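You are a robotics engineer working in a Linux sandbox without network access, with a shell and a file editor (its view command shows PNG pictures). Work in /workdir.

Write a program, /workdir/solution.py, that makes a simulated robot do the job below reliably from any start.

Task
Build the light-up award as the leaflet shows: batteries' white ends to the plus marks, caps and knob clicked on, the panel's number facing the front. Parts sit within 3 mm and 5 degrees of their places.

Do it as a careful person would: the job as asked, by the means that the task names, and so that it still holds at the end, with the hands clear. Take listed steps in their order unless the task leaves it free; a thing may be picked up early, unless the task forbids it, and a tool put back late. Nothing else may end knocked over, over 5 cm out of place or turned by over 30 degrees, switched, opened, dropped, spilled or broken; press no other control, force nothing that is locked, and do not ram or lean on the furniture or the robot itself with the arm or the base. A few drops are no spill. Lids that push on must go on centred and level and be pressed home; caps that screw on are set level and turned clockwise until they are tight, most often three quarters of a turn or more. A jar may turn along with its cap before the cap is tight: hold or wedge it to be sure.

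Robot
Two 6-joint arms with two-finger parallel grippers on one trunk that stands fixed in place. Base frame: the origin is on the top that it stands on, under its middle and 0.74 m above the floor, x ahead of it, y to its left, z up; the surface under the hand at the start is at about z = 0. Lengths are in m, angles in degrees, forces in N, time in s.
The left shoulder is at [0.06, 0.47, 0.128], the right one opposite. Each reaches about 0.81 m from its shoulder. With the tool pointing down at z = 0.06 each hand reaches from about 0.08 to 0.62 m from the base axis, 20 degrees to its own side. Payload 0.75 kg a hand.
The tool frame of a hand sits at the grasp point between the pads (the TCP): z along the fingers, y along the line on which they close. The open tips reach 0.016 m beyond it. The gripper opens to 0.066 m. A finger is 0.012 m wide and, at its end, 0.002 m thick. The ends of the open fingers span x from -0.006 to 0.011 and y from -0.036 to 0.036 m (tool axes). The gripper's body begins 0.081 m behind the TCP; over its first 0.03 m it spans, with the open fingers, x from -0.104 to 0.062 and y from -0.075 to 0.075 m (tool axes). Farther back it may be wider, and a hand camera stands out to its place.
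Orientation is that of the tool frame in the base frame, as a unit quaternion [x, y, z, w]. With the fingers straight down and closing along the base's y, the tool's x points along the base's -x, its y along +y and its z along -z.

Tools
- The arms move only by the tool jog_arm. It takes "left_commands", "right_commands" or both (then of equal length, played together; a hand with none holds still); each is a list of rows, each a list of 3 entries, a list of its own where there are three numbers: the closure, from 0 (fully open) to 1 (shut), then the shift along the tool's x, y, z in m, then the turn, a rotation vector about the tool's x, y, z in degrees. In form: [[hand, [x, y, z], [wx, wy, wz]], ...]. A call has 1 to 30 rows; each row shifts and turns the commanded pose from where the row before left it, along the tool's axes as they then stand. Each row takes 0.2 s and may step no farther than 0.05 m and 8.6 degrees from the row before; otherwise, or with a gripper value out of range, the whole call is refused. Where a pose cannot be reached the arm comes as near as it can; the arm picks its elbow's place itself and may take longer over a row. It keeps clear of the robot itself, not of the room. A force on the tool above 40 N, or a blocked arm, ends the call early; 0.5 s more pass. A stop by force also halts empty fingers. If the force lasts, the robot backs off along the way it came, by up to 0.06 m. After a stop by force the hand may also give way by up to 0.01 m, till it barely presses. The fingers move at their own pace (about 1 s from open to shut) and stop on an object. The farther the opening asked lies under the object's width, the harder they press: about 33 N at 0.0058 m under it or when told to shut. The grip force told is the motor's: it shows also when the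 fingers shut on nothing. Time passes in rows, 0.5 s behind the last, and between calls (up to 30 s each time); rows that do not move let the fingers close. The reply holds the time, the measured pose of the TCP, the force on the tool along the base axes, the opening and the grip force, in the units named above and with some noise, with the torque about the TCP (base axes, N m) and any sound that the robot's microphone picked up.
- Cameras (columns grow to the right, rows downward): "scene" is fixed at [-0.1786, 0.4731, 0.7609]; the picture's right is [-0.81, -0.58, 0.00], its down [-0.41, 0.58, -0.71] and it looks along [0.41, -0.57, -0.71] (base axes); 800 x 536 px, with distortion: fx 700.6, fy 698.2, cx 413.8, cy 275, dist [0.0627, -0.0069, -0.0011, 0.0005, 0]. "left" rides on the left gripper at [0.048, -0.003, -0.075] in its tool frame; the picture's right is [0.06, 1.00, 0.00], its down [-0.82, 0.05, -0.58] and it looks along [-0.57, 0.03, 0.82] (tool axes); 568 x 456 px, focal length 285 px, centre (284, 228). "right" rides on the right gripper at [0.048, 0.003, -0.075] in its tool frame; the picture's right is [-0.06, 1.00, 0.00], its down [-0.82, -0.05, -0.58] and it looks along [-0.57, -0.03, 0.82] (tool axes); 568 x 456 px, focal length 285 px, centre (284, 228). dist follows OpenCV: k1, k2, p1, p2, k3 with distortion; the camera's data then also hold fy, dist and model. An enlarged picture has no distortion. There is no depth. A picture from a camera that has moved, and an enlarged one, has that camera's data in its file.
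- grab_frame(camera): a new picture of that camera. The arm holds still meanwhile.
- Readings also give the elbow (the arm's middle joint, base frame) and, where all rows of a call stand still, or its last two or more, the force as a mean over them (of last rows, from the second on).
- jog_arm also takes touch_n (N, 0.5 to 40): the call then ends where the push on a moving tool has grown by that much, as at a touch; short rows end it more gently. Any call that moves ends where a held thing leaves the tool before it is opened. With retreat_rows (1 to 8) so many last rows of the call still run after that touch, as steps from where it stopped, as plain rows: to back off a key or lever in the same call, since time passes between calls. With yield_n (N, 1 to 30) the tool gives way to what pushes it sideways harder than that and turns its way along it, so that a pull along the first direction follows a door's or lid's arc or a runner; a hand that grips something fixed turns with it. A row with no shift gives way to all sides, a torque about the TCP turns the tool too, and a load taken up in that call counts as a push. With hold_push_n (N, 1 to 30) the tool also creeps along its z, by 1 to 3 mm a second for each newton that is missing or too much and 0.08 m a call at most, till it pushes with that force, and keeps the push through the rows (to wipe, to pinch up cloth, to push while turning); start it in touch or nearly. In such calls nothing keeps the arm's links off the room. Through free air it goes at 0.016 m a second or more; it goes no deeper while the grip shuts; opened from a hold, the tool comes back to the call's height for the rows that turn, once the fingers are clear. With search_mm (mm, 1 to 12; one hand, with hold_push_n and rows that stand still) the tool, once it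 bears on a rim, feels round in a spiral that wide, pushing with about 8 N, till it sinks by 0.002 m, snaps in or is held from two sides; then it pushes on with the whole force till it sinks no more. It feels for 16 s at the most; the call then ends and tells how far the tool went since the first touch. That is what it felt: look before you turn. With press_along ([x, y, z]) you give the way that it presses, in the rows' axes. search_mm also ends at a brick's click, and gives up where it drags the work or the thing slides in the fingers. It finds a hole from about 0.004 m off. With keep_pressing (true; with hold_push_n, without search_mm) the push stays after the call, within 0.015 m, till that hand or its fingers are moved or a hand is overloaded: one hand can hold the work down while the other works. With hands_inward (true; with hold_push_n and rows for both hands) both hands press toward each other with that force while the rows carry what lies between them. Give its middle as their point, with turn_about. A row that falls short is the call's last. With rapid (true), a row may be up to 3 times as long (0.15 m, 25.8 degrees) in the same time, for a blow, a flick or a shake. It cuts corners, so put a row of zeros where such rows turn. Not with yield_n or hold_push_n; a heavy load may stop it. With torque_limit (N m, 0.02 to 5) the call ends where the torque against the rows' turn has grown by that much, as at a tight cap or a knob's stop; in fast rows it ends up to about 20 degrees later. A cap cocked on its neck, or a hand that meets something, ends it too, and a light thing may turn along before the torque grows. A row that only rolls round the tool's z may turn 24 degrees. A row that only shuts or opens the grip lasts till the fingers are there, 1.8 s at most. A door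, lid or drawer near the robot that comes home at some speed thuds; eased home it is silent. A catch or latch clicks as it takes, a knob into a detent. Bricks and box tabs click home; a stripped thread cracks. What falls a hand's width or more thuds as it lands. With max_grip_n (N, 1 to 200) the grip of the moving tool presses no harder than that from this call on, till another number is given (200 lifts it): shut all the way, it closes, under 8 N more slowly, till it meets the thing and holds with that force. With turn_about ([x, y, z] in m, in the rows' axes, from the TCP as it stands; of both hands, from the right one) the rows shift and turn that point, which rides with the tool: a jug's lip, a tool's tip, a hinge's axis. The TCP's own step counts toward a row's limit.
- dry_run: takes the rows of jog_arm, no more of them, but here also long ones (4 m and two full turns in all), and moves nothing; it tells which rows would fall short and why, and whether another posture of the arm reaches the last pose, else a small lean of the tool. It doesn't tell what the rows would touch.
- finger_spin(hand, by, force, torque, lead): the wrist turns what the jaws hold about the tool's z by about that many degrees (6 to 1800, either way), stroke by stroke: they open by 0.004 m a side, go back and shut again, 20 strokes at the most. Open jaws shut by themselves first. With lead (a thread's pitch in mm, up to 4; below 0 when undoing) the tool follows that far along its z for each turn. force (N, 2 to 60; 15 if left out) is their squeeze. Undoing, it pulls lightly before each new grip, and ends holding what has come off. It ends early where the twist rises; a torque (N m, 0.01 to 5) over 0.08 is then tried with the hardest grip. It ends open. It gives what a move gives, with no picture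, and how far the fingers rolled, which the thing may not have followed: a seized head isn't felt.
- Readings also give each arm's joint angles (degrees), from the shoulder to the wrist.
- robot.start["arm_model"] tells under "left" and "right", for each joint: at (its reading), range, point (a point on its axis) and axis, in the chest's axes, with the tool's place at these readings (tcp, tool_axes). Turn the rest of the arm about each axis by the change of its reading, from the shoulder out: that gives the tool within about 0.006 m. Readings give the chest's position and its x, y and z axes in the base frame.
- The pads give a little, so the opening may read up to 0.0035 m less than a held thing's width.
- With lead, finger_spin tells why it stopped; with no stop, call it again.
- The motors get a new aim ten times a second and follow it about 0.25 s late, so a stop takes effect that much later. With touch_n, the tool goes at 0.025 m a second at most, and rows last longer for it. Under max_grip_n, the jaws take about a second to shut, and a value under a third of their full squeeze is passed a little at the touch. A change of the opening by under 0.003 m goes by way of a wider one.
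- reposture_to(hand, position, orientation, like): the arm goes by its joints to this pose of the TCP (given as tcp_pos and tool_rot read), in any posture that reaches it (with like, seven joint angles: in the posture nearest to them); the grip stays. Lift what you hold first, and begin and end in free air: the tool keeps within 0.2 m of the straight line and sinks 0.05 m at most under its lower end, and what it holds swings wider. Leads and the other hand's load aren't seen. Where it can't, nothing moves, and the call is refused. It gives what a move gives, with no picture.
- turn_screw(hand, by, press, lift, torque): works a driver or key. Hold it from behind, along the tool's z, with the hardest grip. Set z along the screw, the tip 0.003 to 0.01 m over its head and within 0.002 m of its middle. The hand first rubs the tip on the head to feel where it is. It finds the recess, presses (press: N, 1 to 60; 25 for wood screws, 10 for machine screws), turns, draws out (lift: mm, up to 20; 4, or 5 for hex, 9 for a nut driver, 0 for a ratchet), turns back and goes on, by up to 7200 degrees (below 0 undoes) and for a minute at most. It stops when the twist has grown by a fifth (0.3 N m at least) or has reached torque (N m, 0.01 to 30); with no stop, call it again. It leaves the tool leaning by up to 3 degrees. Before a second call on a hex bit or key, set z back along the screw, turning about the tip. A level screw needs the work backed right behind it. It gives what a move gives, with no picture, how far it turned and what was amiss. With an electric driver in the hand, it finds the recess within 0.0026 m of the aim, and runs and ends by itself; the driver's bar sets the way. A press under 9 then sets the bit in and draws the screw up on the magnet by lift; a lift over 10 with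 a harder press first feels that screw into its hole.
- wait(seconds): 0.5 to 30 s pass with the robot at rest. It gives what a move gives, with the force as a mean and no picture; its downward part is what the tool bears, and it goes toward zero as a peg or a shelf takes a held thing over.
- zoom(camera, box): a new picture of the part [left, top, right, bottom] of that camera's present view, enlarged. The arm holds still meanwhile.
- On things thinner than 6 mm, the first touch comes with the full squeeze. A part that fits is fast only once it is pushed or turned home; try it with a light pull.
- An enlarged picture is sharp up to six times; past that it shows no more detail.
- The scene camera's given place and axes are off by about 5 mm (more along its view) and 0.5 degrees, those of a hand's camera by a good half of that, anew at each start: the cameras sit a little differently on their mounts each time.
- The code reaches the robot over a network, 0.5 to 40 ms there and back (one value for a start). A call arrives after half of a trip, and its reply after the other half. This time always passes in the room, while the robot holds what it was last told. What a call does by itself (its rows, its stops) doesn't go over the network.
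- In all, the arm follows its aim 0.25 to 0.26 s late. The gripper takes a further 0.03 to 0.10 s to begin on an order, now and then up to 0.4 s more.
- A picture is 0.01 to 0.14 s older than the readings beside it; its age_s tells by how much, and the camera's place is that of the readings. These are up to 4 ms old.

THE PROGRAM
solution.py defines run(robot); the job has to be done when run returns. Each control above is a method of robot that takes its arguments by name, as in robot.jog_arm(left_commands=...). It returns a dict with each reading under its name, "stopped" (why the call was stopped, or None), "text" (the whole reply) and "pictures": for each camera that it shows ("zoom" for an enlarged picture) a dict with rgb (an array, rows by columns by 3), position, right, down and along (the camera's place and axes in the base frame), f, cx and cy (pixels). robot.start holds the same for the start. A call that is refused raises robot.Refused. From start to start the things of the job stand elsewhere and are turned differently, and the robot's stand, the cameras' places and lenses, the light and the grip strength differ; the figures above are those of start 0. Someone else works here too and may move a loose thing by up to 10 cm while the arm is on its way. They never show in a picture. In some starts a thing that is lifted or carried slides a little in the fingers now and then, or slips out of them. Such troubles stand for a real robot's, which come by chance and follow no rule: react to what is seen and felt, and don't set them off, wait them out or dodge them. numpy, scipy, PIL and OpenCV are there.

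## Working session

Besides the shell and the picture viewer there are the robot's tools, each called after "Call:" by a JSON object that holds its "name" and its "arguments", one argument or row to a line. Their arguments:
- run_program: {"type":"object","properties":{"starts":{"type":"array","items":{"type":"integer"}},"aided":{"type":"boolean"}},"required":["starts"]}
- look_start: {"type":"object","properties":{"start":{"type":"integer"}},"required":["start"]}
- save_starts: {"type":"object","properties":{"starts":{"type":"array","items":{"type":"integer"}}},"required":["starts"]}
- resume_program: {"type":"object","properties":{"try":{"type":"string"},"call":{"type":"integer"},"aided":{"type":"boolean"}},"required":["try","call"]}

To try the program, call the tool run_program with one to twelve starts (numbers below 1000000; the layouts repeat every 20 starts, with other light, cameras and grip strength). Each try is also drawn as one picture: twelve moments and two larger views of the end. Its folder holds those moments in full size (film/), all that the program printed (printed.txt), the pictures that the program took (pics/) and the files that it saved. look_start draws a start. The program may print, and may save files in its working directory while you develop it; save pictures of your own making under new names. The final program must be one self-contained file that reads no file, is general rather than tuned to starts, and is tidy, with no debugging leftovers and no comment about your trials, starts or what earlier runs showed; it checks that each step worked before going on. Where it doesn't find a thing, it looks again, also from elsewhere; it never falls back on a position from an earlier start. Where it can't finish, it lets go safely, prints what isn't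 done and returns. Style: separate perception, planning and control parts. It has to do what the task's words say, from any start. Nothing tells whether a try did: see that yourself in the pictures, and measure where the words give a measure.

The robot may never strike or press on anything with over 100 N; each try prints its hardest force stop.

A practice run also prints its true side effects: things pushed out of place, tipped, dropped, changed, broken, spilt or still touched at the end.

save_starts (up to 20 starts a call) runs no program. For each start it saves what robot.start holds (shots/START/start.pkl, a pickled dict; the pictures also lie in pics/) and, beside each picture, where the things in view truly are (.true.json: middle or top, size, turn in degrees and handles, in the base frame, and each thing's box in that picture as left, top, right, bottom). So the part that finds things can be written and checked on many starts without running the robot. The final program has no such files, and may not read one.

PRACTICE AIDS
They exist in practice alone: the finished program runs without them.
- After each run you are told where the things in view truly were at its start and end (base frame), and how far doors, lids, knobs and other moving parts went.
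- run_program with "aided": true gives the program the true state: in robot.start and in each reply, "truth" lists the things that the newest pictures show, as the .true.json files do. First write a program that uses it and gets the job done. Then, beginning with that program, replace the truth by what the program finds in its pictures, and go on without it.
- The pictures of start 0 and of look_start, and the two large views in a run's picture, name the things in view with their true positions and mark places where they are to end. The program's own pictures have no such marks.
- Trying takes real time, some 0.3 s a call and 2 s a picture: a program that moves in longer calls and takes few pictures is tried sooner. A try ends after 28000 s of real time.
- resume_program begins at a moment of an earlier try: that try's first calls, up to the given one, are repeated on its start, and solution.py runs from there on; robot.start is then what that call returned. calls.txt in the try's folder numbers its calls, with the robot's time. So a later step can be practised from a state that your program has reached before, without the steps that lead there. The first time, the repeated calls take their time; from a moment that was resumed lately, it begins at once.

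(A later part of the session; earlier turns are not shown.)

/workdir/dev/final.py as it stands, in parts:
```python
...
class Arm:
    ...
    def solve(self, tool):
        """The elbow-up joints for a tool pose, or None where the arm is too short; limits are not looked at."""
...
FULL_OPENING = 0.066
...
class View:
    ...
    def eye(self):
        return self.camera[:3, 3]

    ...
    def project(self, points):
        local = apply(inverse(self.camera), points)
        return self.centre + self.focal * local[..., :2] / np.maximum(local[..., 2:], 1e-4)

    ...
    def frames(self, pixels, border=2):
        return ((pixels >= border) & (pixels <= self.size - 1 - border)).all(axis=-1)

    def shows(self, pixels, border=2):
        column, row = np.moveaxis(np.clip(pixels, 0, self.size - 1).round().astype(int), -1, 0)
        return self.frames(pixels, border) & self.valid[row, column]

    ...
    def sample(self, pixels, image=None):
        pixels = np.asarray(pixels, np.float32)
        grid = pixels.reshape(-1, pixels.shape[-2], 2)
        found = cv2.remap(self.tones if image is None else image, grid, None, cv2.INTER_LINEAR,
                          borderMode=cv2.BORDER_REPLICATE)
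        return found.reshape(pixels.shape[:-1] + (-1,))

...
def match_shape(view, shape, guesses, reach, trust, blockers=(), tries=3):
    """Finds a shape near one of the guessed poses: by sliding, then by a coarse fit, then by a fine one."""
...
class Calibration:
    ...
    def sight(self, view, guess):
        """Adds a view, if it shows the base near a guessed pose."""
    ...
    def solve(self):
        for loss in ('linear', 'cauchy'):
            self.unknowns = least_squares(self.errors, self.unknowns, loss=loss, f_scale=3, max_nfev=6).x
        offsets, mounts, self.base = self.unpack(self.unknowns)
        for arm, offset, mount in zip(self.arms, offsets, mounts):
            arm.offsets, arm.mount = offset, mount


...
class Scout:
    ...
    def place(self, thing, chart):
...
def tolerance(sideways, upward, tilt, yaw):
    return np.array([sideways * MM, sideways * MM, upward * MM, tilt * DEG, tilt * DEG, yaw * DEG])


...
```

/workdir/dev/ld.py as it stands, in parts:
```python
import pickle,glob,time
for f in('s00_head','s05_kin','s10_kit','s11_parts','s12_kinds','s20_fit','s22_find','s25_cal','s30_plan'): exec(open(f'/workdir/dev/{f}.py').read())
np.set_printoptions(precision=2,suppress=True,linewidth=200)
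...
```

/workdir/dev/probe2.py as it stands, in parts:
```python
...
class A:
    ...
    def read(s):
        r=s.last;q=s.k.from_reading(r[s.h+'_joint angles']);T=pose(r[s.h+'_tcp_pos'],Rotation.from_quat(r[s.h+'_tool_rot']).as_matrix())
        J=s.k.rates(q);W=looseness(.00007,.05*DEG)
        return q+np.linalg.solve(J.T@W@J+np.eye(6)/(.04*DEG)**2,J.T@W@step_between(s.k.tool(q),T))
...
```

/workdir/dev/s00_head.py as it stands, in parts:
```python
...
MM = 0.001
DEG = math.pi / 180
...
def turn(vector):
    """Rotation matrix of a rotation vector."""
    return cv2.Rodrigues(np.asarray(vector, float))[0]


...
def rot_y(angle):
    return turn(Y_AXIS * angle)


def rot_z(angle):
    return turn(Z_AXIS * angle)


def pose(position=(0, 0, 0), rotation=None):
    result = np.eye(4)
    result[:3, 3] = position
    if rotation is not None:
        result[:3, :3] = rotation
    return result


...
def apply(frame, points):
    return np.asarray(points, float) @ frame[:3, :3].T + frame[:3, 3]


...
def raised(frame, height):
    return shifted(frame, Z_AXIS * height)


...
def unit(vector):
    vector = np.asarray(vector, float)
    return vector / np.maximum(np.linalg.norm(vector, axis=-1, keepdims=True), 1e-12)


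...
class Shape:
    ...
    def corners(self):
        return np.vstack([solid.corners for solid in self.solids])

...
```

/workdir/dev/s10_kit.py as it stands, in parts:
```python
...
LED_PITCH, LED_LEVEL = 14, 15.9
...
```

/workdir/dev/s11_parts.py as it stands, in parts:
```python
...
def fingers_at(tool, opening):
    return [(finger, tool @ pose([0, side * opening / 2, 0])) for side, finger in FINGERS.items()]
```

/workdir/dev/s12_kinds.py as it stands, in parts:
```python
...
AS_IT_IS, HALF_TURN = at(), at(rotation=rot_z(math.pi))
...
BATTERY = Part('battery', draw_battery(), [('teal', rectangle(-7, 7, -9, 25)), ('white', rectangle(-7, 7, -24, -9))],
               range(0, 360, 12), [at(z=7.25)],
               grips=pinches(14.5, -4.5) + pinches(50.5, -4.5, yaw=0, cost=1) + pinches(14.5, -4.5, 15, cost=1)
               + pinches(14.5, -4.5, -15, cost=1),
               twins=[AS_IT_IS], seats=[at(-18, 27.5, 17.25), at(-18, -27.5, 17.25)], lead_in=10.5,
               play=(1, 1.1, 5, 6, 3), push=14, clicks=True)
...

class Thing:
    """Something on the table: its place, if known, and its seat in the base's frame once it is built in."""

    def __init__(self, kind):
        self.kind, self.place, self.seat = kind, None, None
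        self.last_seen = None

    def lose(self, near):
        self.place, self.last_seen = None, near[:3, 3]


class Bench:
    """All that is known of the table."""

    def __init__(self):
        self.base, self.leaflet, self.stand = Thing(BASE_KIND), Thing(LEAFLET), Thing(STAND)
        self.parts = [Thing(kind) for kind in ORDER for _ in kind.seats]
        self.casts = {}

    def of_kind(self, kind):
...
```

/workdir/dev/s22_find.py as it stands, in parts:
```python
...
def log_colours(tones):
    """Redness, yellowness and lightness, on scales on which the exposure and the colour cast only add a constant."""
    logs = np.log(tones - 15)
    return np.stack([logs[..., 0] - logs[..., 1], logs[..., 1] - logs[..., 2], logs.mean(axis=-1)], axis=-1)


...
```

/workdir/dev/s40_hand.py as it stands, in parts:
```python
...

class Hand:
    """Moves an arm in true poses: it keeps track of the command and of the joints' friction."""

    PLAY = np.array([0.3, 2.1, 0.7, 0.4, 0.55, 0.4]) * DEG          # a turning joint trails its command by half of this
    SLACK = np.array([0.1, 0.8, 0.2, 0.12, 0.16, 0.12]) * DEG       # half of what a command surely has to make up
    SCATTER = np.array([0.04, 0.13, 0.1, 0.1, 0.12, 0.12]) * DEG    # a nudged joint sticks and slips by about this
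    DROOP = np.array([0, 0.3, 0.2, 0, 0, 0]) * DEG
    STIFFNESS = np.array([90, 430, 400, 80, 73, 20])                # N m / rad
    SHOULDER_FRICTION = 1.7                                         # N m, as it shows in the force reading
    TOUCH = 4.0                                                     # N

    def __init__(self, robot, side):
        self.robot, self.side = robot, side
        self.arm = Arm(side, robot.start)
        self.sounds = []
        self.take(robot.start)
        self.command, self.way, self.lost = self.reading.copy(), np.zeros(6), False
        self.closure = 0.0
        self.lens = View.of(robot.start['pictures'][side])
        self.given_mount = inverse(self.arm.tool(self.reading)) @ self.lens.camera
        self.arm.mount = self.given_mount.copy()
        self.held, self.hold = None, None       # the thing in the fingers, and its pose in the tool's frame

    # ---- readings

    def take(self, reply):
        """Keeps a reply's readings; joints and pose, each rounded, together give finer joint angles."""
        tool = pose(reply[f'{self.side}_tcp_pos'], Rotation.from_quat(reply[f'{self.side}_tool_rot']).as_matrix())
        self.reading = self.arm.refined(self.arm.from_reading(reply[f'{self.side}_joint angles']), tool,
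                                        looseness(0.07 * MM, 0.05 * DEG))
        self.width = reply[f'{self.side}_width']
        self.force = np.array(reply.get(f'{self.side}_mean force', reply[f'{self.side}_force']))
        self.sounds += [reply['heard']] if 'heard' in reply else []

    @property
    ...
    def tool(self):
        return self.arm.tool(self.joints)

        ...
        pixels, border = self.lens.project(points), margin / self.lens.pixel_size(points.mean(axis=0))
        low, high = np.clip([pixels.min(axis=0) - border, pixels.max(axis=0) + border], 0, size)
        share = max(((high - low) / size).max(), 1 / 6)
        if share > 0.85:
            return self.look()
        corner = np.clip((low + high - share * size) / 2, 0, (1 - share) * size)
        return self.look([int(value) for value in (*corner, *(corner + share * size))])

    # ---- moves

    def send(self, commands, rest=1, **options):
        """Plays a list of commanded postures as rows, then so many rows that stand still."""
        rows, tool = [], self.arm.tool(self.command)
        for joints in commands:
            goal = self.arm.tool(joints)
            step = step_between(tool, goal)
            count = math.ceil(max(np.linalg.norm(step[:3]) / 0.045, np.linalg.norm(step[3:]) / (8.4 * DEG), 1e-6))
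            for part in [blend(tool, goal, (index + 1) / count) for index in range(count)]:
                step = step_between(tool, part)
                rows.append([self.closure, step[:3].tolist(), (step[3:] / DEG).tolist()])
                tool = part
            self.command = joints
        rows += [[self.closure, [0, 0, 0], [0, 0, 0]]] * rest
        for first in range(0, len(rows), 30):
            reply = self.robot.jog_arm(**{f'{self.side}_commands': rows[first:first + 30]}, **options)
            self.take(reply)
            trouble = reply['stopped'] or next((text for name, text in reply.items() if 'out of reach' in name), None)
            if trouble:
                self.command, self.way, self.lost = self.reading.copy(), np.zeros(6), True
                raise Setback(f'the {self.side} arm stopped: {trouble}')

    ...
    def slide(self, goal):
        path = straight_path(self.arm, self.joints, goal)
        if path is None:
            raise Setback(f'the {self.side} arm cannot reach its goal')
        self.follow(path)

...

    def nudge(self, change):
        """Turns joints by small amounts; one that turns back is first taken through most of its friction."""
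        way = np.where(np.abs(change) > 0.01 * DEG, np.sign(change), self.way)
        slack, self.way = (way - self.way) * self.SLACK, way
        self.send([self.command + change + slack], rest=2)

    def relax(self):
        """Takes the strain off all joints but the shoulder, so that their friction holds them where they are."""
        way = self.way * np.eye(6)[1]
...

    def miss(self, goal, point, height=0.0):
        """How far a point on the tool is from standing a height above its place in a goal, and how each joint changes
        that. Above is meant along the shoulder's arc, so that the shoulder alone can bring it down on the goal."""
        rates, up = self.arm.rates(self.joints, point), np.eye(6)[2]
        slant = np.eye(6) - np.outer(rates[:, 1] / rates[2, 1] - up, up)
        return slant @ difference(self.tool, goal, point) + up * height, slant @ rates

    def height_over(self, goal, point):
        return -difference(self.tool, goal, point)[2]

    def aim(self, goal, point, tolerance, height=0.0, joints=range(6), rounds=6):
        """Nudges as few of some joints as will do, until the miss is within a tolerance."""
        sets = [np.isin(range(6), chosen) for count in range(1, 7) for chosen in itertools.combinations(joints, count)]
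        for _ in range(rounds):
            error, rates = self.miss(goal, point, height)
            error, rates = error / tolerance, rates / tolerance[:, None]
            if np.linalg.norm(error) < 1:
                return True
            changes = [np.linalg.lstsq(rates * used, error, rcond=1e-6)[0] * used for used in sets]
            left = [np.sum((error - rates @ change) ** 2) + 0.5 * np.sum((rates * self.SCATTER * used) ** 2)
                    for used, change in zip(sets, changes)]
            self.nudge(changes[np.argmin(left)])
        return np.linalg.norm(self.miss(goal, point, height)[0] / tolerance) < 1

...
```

```bash
cd /workdir/dev; ls -la s??_*.py old1 | head -40; for f in s10_kit s11_parts s30_plan; do diff old1/$f.py $f.py; done; tail -25 s32_grasp.py; grep -c . s12_kinds.py
```

```text
-rw-r--r-- 1 agent agent 10391 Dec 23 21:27 s00_head.py
-rw-r--r-- 1 agent agent  3745 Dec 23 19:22 s05_kin.py
-rw-r--r-- 1 agent agent  3460 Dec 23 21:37 s10_kit.py
-rw-r--r-- 1 agent agent  5179 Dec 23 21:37 s11_parts.py
-rw-r--r-- 1 agent agent  7074 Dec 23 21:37 s12_kinds.py
-rw-r--r-- 1 agent agent 13218 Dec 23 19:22 s20_fit.py
-rw-r--r-- 1 agent agent  7724 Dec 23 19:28 s22_find.py
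-rw-r--r-- 1 agent agent  4680 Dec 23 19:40 s25_cal.py
-rw-r--r-- 1 agent agent  8186 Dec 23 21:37 s30_plan.py
-rw-r--r-- 1 agent agent  4880 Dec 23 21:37 s32_grasp.py
-rw-r--r-- 1 agent agent 10490 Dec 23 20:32 s40_hand.py
-rw-r--r-- 1 agent agent  5430 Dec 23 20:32 s50_crew.py
-rw-r--r-- 1 agent agent  2826 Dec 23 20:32 s55_gauge.py
-rw-r--r-- 1 agent agent  6977 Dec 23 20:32 s60_job.py

old1:
total 128
drwxr-xr-x 2 agent agent  4096 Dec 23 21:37 .
drwxr-xr-x 3 agent agent  4096 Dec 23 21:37 ..
-rw-r--r-- 1 agent agent  5464 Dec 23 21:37 dbg.py
-rw-r--r-- 1 agent agent 10391 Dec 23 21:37 s00_head.py
-rw-r--r-- 1 agent agent  3745 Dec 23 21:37 s05_kin.py
-rw-r--r-- 1 agent agent  3280 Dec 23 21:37 s10_kit.py
-rw-r--r-- 1 agent agent  5292 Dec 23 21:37 s11_parts.py
-rw-r--r-- 1 agent agent  5993 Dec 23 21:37 s12_kinds.py
-rw-r--r-- 1 agent agent 13218 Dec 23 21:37 s20_fit.py
-rw-r--r-- 1 agent agent  7724 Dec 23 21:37 s22_find.py
-rw-r--r-- 1 agent agent  4680 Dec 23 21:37 s25_cal.py
-rw-r--r-- 1 agent agent  7094 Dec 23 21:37 s30_plan.py
-rw-r--r-- 1 agent agent  3836 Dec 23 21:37 s32_grasp.py
-rw-r--r-- 1 agent agent 10490 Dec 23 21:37 s40_hand.py
-rw-r--r-- 1 agent agent  5430 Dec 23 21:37 s50_crew.py
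-rw-r--r-- 1 agent agent  2826 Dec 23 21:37 s55_gauge.py
-rw-r--r-- 1 agent agent  6977 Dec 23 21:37 s60_job.py
13a14,15
> LED_PITCH, LED_LEVEL = 14, 15.9
> STAND_DEPTH = 22
14a17
> UPRIGHT_FACE = np.array([[0, 0, -1], [-1, 0, 0], [0, 1, 0]], float)     # seen from the front: right, up, hither
42c45,46
<         shape.solid(rounded(-50.9, 50.9, *sorted((68.1 * side, 94.9 * side)), 8)[[0, 5, 6, 11, 12, 17, 18, 23]], 0, top)
---
>         end = rounded(-50.9, 50.9, *sorted((68.1 * side, 94.9 * side)), 8)
>         shape.solid(end[[0, 5, 6, 11, 12, 17, 18, 23]], 0, top)
7,8c7,8
<     for y in np.arange(-49, 50, 14):
<         shape.ring(rectangle(-2, 2, y - 2, y + 2), 15.9, weight=1.5)
---
>     for y in np.arange(-3.5, 4) * LED_PITCH:
>         shape.ring(rectangle(-2, 2, y - 2, y + 2), LED_LEVEL, weight=1.5)
43,44c43
<     """The panel's face is drawn as seen from the front: to the right, and up."""
<     shape, face = Shape(3), np.array([[0, 0, -1], [-1, 0, 0], [0, 1, 0]], float)
---
>     shape, face = Shape(3, see_through=True), UPRIGHT_FACE
54,55c53,54
<     shape.prism(rectangle(-14, 14, -60, 60), 0, 22)
<     shape.ring(rectangle(-4, 4, -52.2, 52.2), 22, pocket=True)
---
>     shape.prism(rectangle(-14, 14, -60, 60), 0, STAND_DEPTH)
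>     shape.ring(rectangle(-4, 4, -52.2, 52.2), STAND_DEPTH, pocket=True)
61c60
<     shape, face = Shape(8), rot_y(LEAFLET_LEAN) @ np.array([[0, 0, -1], [-1, 0, 0], [0, 1, 0]], float)
---
>     shape, face = Shape(8), rot_y(LEAFLET_LEAN) @ UPRIGHT_FACE
8a9
> STRAY_TOP = BOARD_TOP + 0.012       # as high as things may lie that have been moved unseen
51a53,57
>     def headroom(self, joints, enough=HORIZON):
>         """The clearance, also from whatever may lie about on the table."""
>         riding = np.vstack(self.fingers + ([] if self.load is None else [self.load]))
>         return self.clearance(joints, min(enough, apply(self.arm.tool(joints), riding)[:, 2].min() - STRAY_TOP))
> 
59c65
<         found = [[joints]] if self.clearance(joints) >= TRAVEL_CLEARANCE else []
---
>         found = [[joints]] if self.headroom(joints) >= TRAVEL_CLEARANCE else []
66,67c72
<                 clearance = self.clearance(after)
<                 if clearance < needed:
---
>                 if self.clearance(after, needed) < needed:
70c75
<                 if clearance >= TRAVEL_CLEARANCE and count in (1, 2, 3, 5, 7, 10, 13, 16):
---
>                 if count in (1, 2, 3, 5, 7, 10, 13, 16) and self.headroom(after) >= TRAVEL_CLEARANCE:
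80c85
<         return path if all(self.clearance(path[index], needed) >= needed for index in middle_first) else None
---
>         return path if all(self.headroom(path[index], needed) >= needed for index in middle_first) else None
84c89
<         needed = min(self.clearance(start), self.clearance(goal), TRAVEL_CLEARANCE)
---
>         needed = min(self.headroom(start), self.headroom(goal), TRAVEL_CLEARANCE)
86c91
<         direct = self.crossing(start, goal, 0.8 * needed if near else TRAVEL_CLEARANCE)
---
>         direct = self.crossing(start, goal, 0.8 * needed if near and needed > 0 else TRAVEL_CLEARANCE)
130,132c135,136
< def calibration_poses(arm, target):
<     """An endless, varied series of poses that show the base from well above it."""
<     chance = np.random.default_rng(0)
---
> def varied_poses(arm, target, chance):
>     """A long, varied series of poses that show a target from well above it."""
137a142,153
> 
> 
> def vantage_poses(mover, target, azimuths, dips, distances):
>     """Free poses from which a hand's camera sees a target; the earlier angles and distances are preferred."""
>     options = itertools.product(enumerate(azimuths), enumerate(dips), enumerate(distances))
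>     for option in sorted(options, key=lambda option: sum(rank for rank, _ in option)):
>         azimuth, dip, distance = (value for _, value in option)
>         for yaw in range(0, 360, 30):
>             tool = looking_at(mover.arm, target, rot_z(azimuth) @ rot_y(dip) @ X_AXIS, yaw * DEG, distance)
>             joints = mover.arm.reach(tool, 3 * DEG)
>             if joints is not None and mover.headroom(joints) > TRAVEL_CLEARANCE:
>                 yield tool
    tipped = raised(tipped, 4 * MM - apply(tipped, BAR.skin)[:, 2].min())
    return plan_handling(arms, Obstacles(bench.solids(but=[bar])), sorted(grips, key=lambda grip: grip.cost),
                         [bar.place], [spot @ tipped for spot in free_spots(bench, bar, 160)])


def plan_way(arms, bench, thing, seat):
    """The first handling on a part's easiest way to a seat, or None."""
    kind, obstacles = thing.kind, Obstacles(bench.solids(but=[thing]))
    if kind is BAR and thing.place[2, 2] < 0.7:
        return plan_toppling(arms, bench, thing)

    def between(start, goal, bound):
        return plan_handling(arms, obstacles, kind.grips, [start @ twin for twin in kind.twins],
                             [goal @ twin for twin in kind.twins], bound)

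    direct = between(thing.place, seat, 20.0)
    best, bound = (direct._replace(final=True), direct.cost) if direct else (None, 20.0)
    for spot in free_spots(bench, thing, 80) if kind is not PANEL else ():
        stop = spot @ kind.rests[0]
        onward = between(stop, seat, min(bound - DETOUR_COST - 1, 3.0))
        first = onward and between(thing.place, stop, bound - DETOUR_COST - onward.cost)
        if first:
            best = first._replace(cost=first.cost + onward.cost + DETOUR_COST)
            bound = best.cost - 0.2
    return best
103
```

```bash
cd /workdir/dev; python - <<'E'
def sub(f,a,b):
    f='/workdir/dev/'+f;s=open(f).read();assert s.count(a)==1,(f,a,s.count(a));open(f,'w').write(s.replace(a,b))
def cut(f,a,b,new):
    f='/workdir/dev/'+f;s=open(f).read();i=s.index(a);j=s.index(b,i) if b else len(s);open(f,'w').write(s[:i]+new+s[j:])
cut('s12_kinds.py','class Thing:','class Bench:','''class Thing:
    """Something on the table: its place, whether that is sure, and its seat in the base's frame once it is built in."""

    def __init__(self, kind):
        self.kind, self.place, self.sure, self.seat = kind, None, False, None


''')
f='s40_hand.py'
sub(f,'''class Hand:
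''','''def tolerance(shift, tilt, frame=AS_IT_IS):
    """Scales a pose error to shares of so many millimetres along a frame's axes, and so many degrees about them."""
    limits = np.r_[np.broadcast_to(shift, 3) * MM, np.broadcast_to(tilt, 3) * DEG]
    return np.kron(np.eye(2), frame[:3, :3].T) / limits[:, None]


class Hand:
''')
sub(f,"    TOUCH = 4.0                                                     # N\n","    TOUCH = 4.0                                                     # N\n    ENTERED = 2.5 * MM                                              # a part so far below a rim is surely past it\n")
sub(f,'''        self.sounds = []
        self.take(robot.start)''','''        self.partner, self.snaps = None, 0
        self.take(robot.start)''')
sub(f,'''        self.held, self.hold = None, None       # the thing in the fingers, and its pose in the tool's frame
''','''        self.held, self.hold = None, None       # the thing in the fingers, and its pose in the tool's frame
        self.grip, self.taken_at = None, None   # how it was taken, and where the tool then stood
''')
sub(f,"        self.sounds += [reply['heard']] if 'heard' in reply else []\n","")
sub(f,'''            self.take(reply)
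            trouble''','''            self.take(reply)
            self.partner.take(reply)        # an arm that stands still creeps toward its command
            self.snaps += any(sound in str(reply.get('heard')) for sound in ('snap', 'click'))
            trouble''')
sub(f,'''    # ---- moves
''','''    def share_seen(self, tool, points, screens):
        """How many of some points the camera would show from a tool pose."""
        self.lens.camera = tool @ self.arm.mount
        hidden = self.lens.hidden(points, fingers_at(tool, self.width) + screens)
        return (self.lens.frames(self.lens.project(points), 12) & ~hidden).mean()

    # ---- moves
''')
cut(f,'    def nudge(','    def miss(','''    def nudge(self, change):
        """Turns joints by small amounts. One that turns back is first taken through most of its friction; the others,
        but for the shoulder, have the strain taken off, so that their friction holds them where they are."""
        way = np.where(np.abs(change) > 0.01 * DEG, np.sign(change), self.way * np.eye(6)[1])
        slack, self.way = (way - self.way) * self.SLACK, way
        self.send([self.command + change + slack], rest=2)

''')
cut(f,'    def aim(',None,'''    def correct(self, goal, point, scale, height=0.0, joints=range(6)):
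        """Nudges as few of some joints as will do to bring the miss down."""
        error, rates = (scale @ value for value in self.miss(goal, point, height))
        sets = [np.isin(range(6), chosen) for count in range(1, 7) for chosen in itertools.combinations(joints, count)]
        changes = [np.linalg.lstsq(rates * used, error, rcond=1e-6)[0] * used for used in sets]
        left = [np.sum((error - rates @ change) ** 2) + 0.5 * np.sum((rates * self.SCATTER * used) ** 2)
                for used, change in zip(sets, changes)]
        self.nudge(changes[np.argmin(left)])

    def aim(self, goal, point, scale, height):
        """Goes to a height above a goal, and corrects what it misses it by."""
        self.slide(raised(goal, height + 1 * MM))
        for _ in range(3):
            if np.linalg.norm(scale @ self.miss(goal, point, height)[0]) > 1 and self.bearing < self.TOUCH:
                self.correct(goal, point, scale, height)

    def sink(self, left):
        """Lowers the tool by the shoulder alone, by a safe share of the way that is left."""
        step = np.clip(0.6 * left, 1.5 * MM, 4 * MM) if self.bearing < 1.5 else 1 * MM
        self.nudge(np.eye(6)[1] * step / -self.arm.rates(self.joints)[2, 1])

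    def sink_to(self, goal, point, height):
        """Sinks until the tool is no higher than that above a goal, or is held up; gives the height that it reached."""
        for _ in range(15):
            if self.height_over(goal, point) > height and self.bearing < self.TOUCH:
                self.sink(self.height_over(goal, point) - height)
        return self.height_over(goal, point)

    def feel_in(self, goal, point, play, rounds=50):
        """Brings a held part into the opening that it meets at a goal. It sinks while it is lined up, is aimed anew
        while it is not, and never bears hard on the rim. False if it stays out."""
        for count in range(rounds):
            height = self.height_over(goal, point)
            if height < -self.ENTERED:
                return True
            allowed = 0.6 + 0.5 * count / rounds + max(height / self.ENTERED - 1, 0)
            if height < -0.6 * self.ENTERED or np.linalg.norm(play @ self.miss(goal, point)[0]) < allowed:
                if self.bearing > 1.4 * self.TOUCH:
                    break
                self.sink(height + self.ENTERED)
            elif self.bearing > self.TOUCH:
                self.ease_off()
            else:
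                self.correct(goal, point, play, joints=(0, 3, 4, 5))
        return False

    def push_down(self, force, floor):
        """Moves the tool straight down until it bears with a force or something snaps, though not below a floor."""
        snaps = self.snaps
        for _ in range(40):
            if self.bearing >= force or self.tool[2, 3] < floor or self.snaps > snaps:
                break
            rates = self.arm.rates(self.joints)
            if self.bearing < self.TOUCH:
                change = np.linalg.solve(rates, np.eye(6)[2] * -3 * MM)
            else:
                change = -rates[2] * min(force + 2 - self.bearing, 8) / self.STIFFNESS
            self.send([self.command + change], rest=2)
        self.ease_off()

    def ease_off(self):
        for _ in range(3):
            if self.bearing > self.TOUCH:
                self.send([self.command + self.arm.rates(self.joints)[2] * self.bearing / self.STIFFNESS], rest=2)

    # ---- the gripper

    def open_to(self, width):
        self.held = None
        self.closure = float(np.clip(1 - width / FULL_OPENING, 0, 1))
        self.send([], rest=2)

    def shut(self):
        self.closure = 1.0
        self.send([], rest=3)

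    def still_holds(self):
        self.send([], rest=3)
        return self.width > 3 * MM
''')
E
cat >> s22_find.py <<'E'


def measure(view, shape, guess, reach, trust, blockers=(), turns=((0, 0, 0),)):
    """Finds a shape within a reach of a guessed pose, trying it turned about its middle (degrees, the room's axes)."""
    middle = apply(guess, shape.corners().mean(axis=0))
    guesses = [pose(middle, turn(np.array(degrees) * DEG)) @ pose(-middle) @ guess for degrees in turns]
    return match_shape(view, shape, guesses, reach, trust, blockers)


def led_glow(view, place):
    """How strongly the row of yellow LEDs shows on a bar at a pose; not a number where that face is out of sight."""
    along = np.arange(-4 * LED_PITCH, 4 * LED_PITCH)
    points = apply(place, np.array([[(x, y, LED_LEVEL) for y in along] for x in (-1.5, 0, 1.5)]) * MM)
    pixels = view.project(points)
    shown = view.shows(pixels)
    if shown.mean() < 0.6 or unit(view.eye - points.mean(axis=(0, 1))) @ place[:3, 2] < 0.35:
        return math.nan
    yellow = log_colours(view.sample(pixels))[..., 1]
    return abs((shown * (yellow - yellow[shown].mean()) * np.exp(2j * math.pi * along / LED_PITCH)).sum()) / shown.sum()


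def wrong_way_round(view, place):
    """Whether a battery shows its teal end where its white one should be."""
    spots = np.array([[(x, end * y, 5) for x in (-3, 0, 3) for y in range(12, 22)] for end in (-1, 1)]) * MM
    white_end, teal_end = log_colours(view.sample(view.project(apply(place, spots))))[..., 0].mean(axis=1)
    return white_end < teal_end - 0.05


def upright(kind, place):
    """The pose of a thing, with a battery's arbitrary roll taken out."""
    if kind is not BATTERY:
        return place
    return place @ pose(rotation=rot_y(math.atan2(-place[2, 0], place[2, 2])))
E
python - <<'E'
exec(open('/workdir/dev/ld.py').read())
p=pose(rotation=rot_z(.3)@rot_y(.2));print(upright(BATTERY,p)[:3,:3], (p@pose(rotation=rot_y(math.atan2(p[2,0],p[2,2]))))[:3,:3])
E
```

```text
[[ 0.88 -0.3   0.37]
 [ 0.27  0.96  0.12]
 [-0.39  0.    0.92]] [[ 0.96 -0.3  -0.  ]
 [ 0.3   0.96 -0.  ]
 [ 0.    0.    1.  ]]
```

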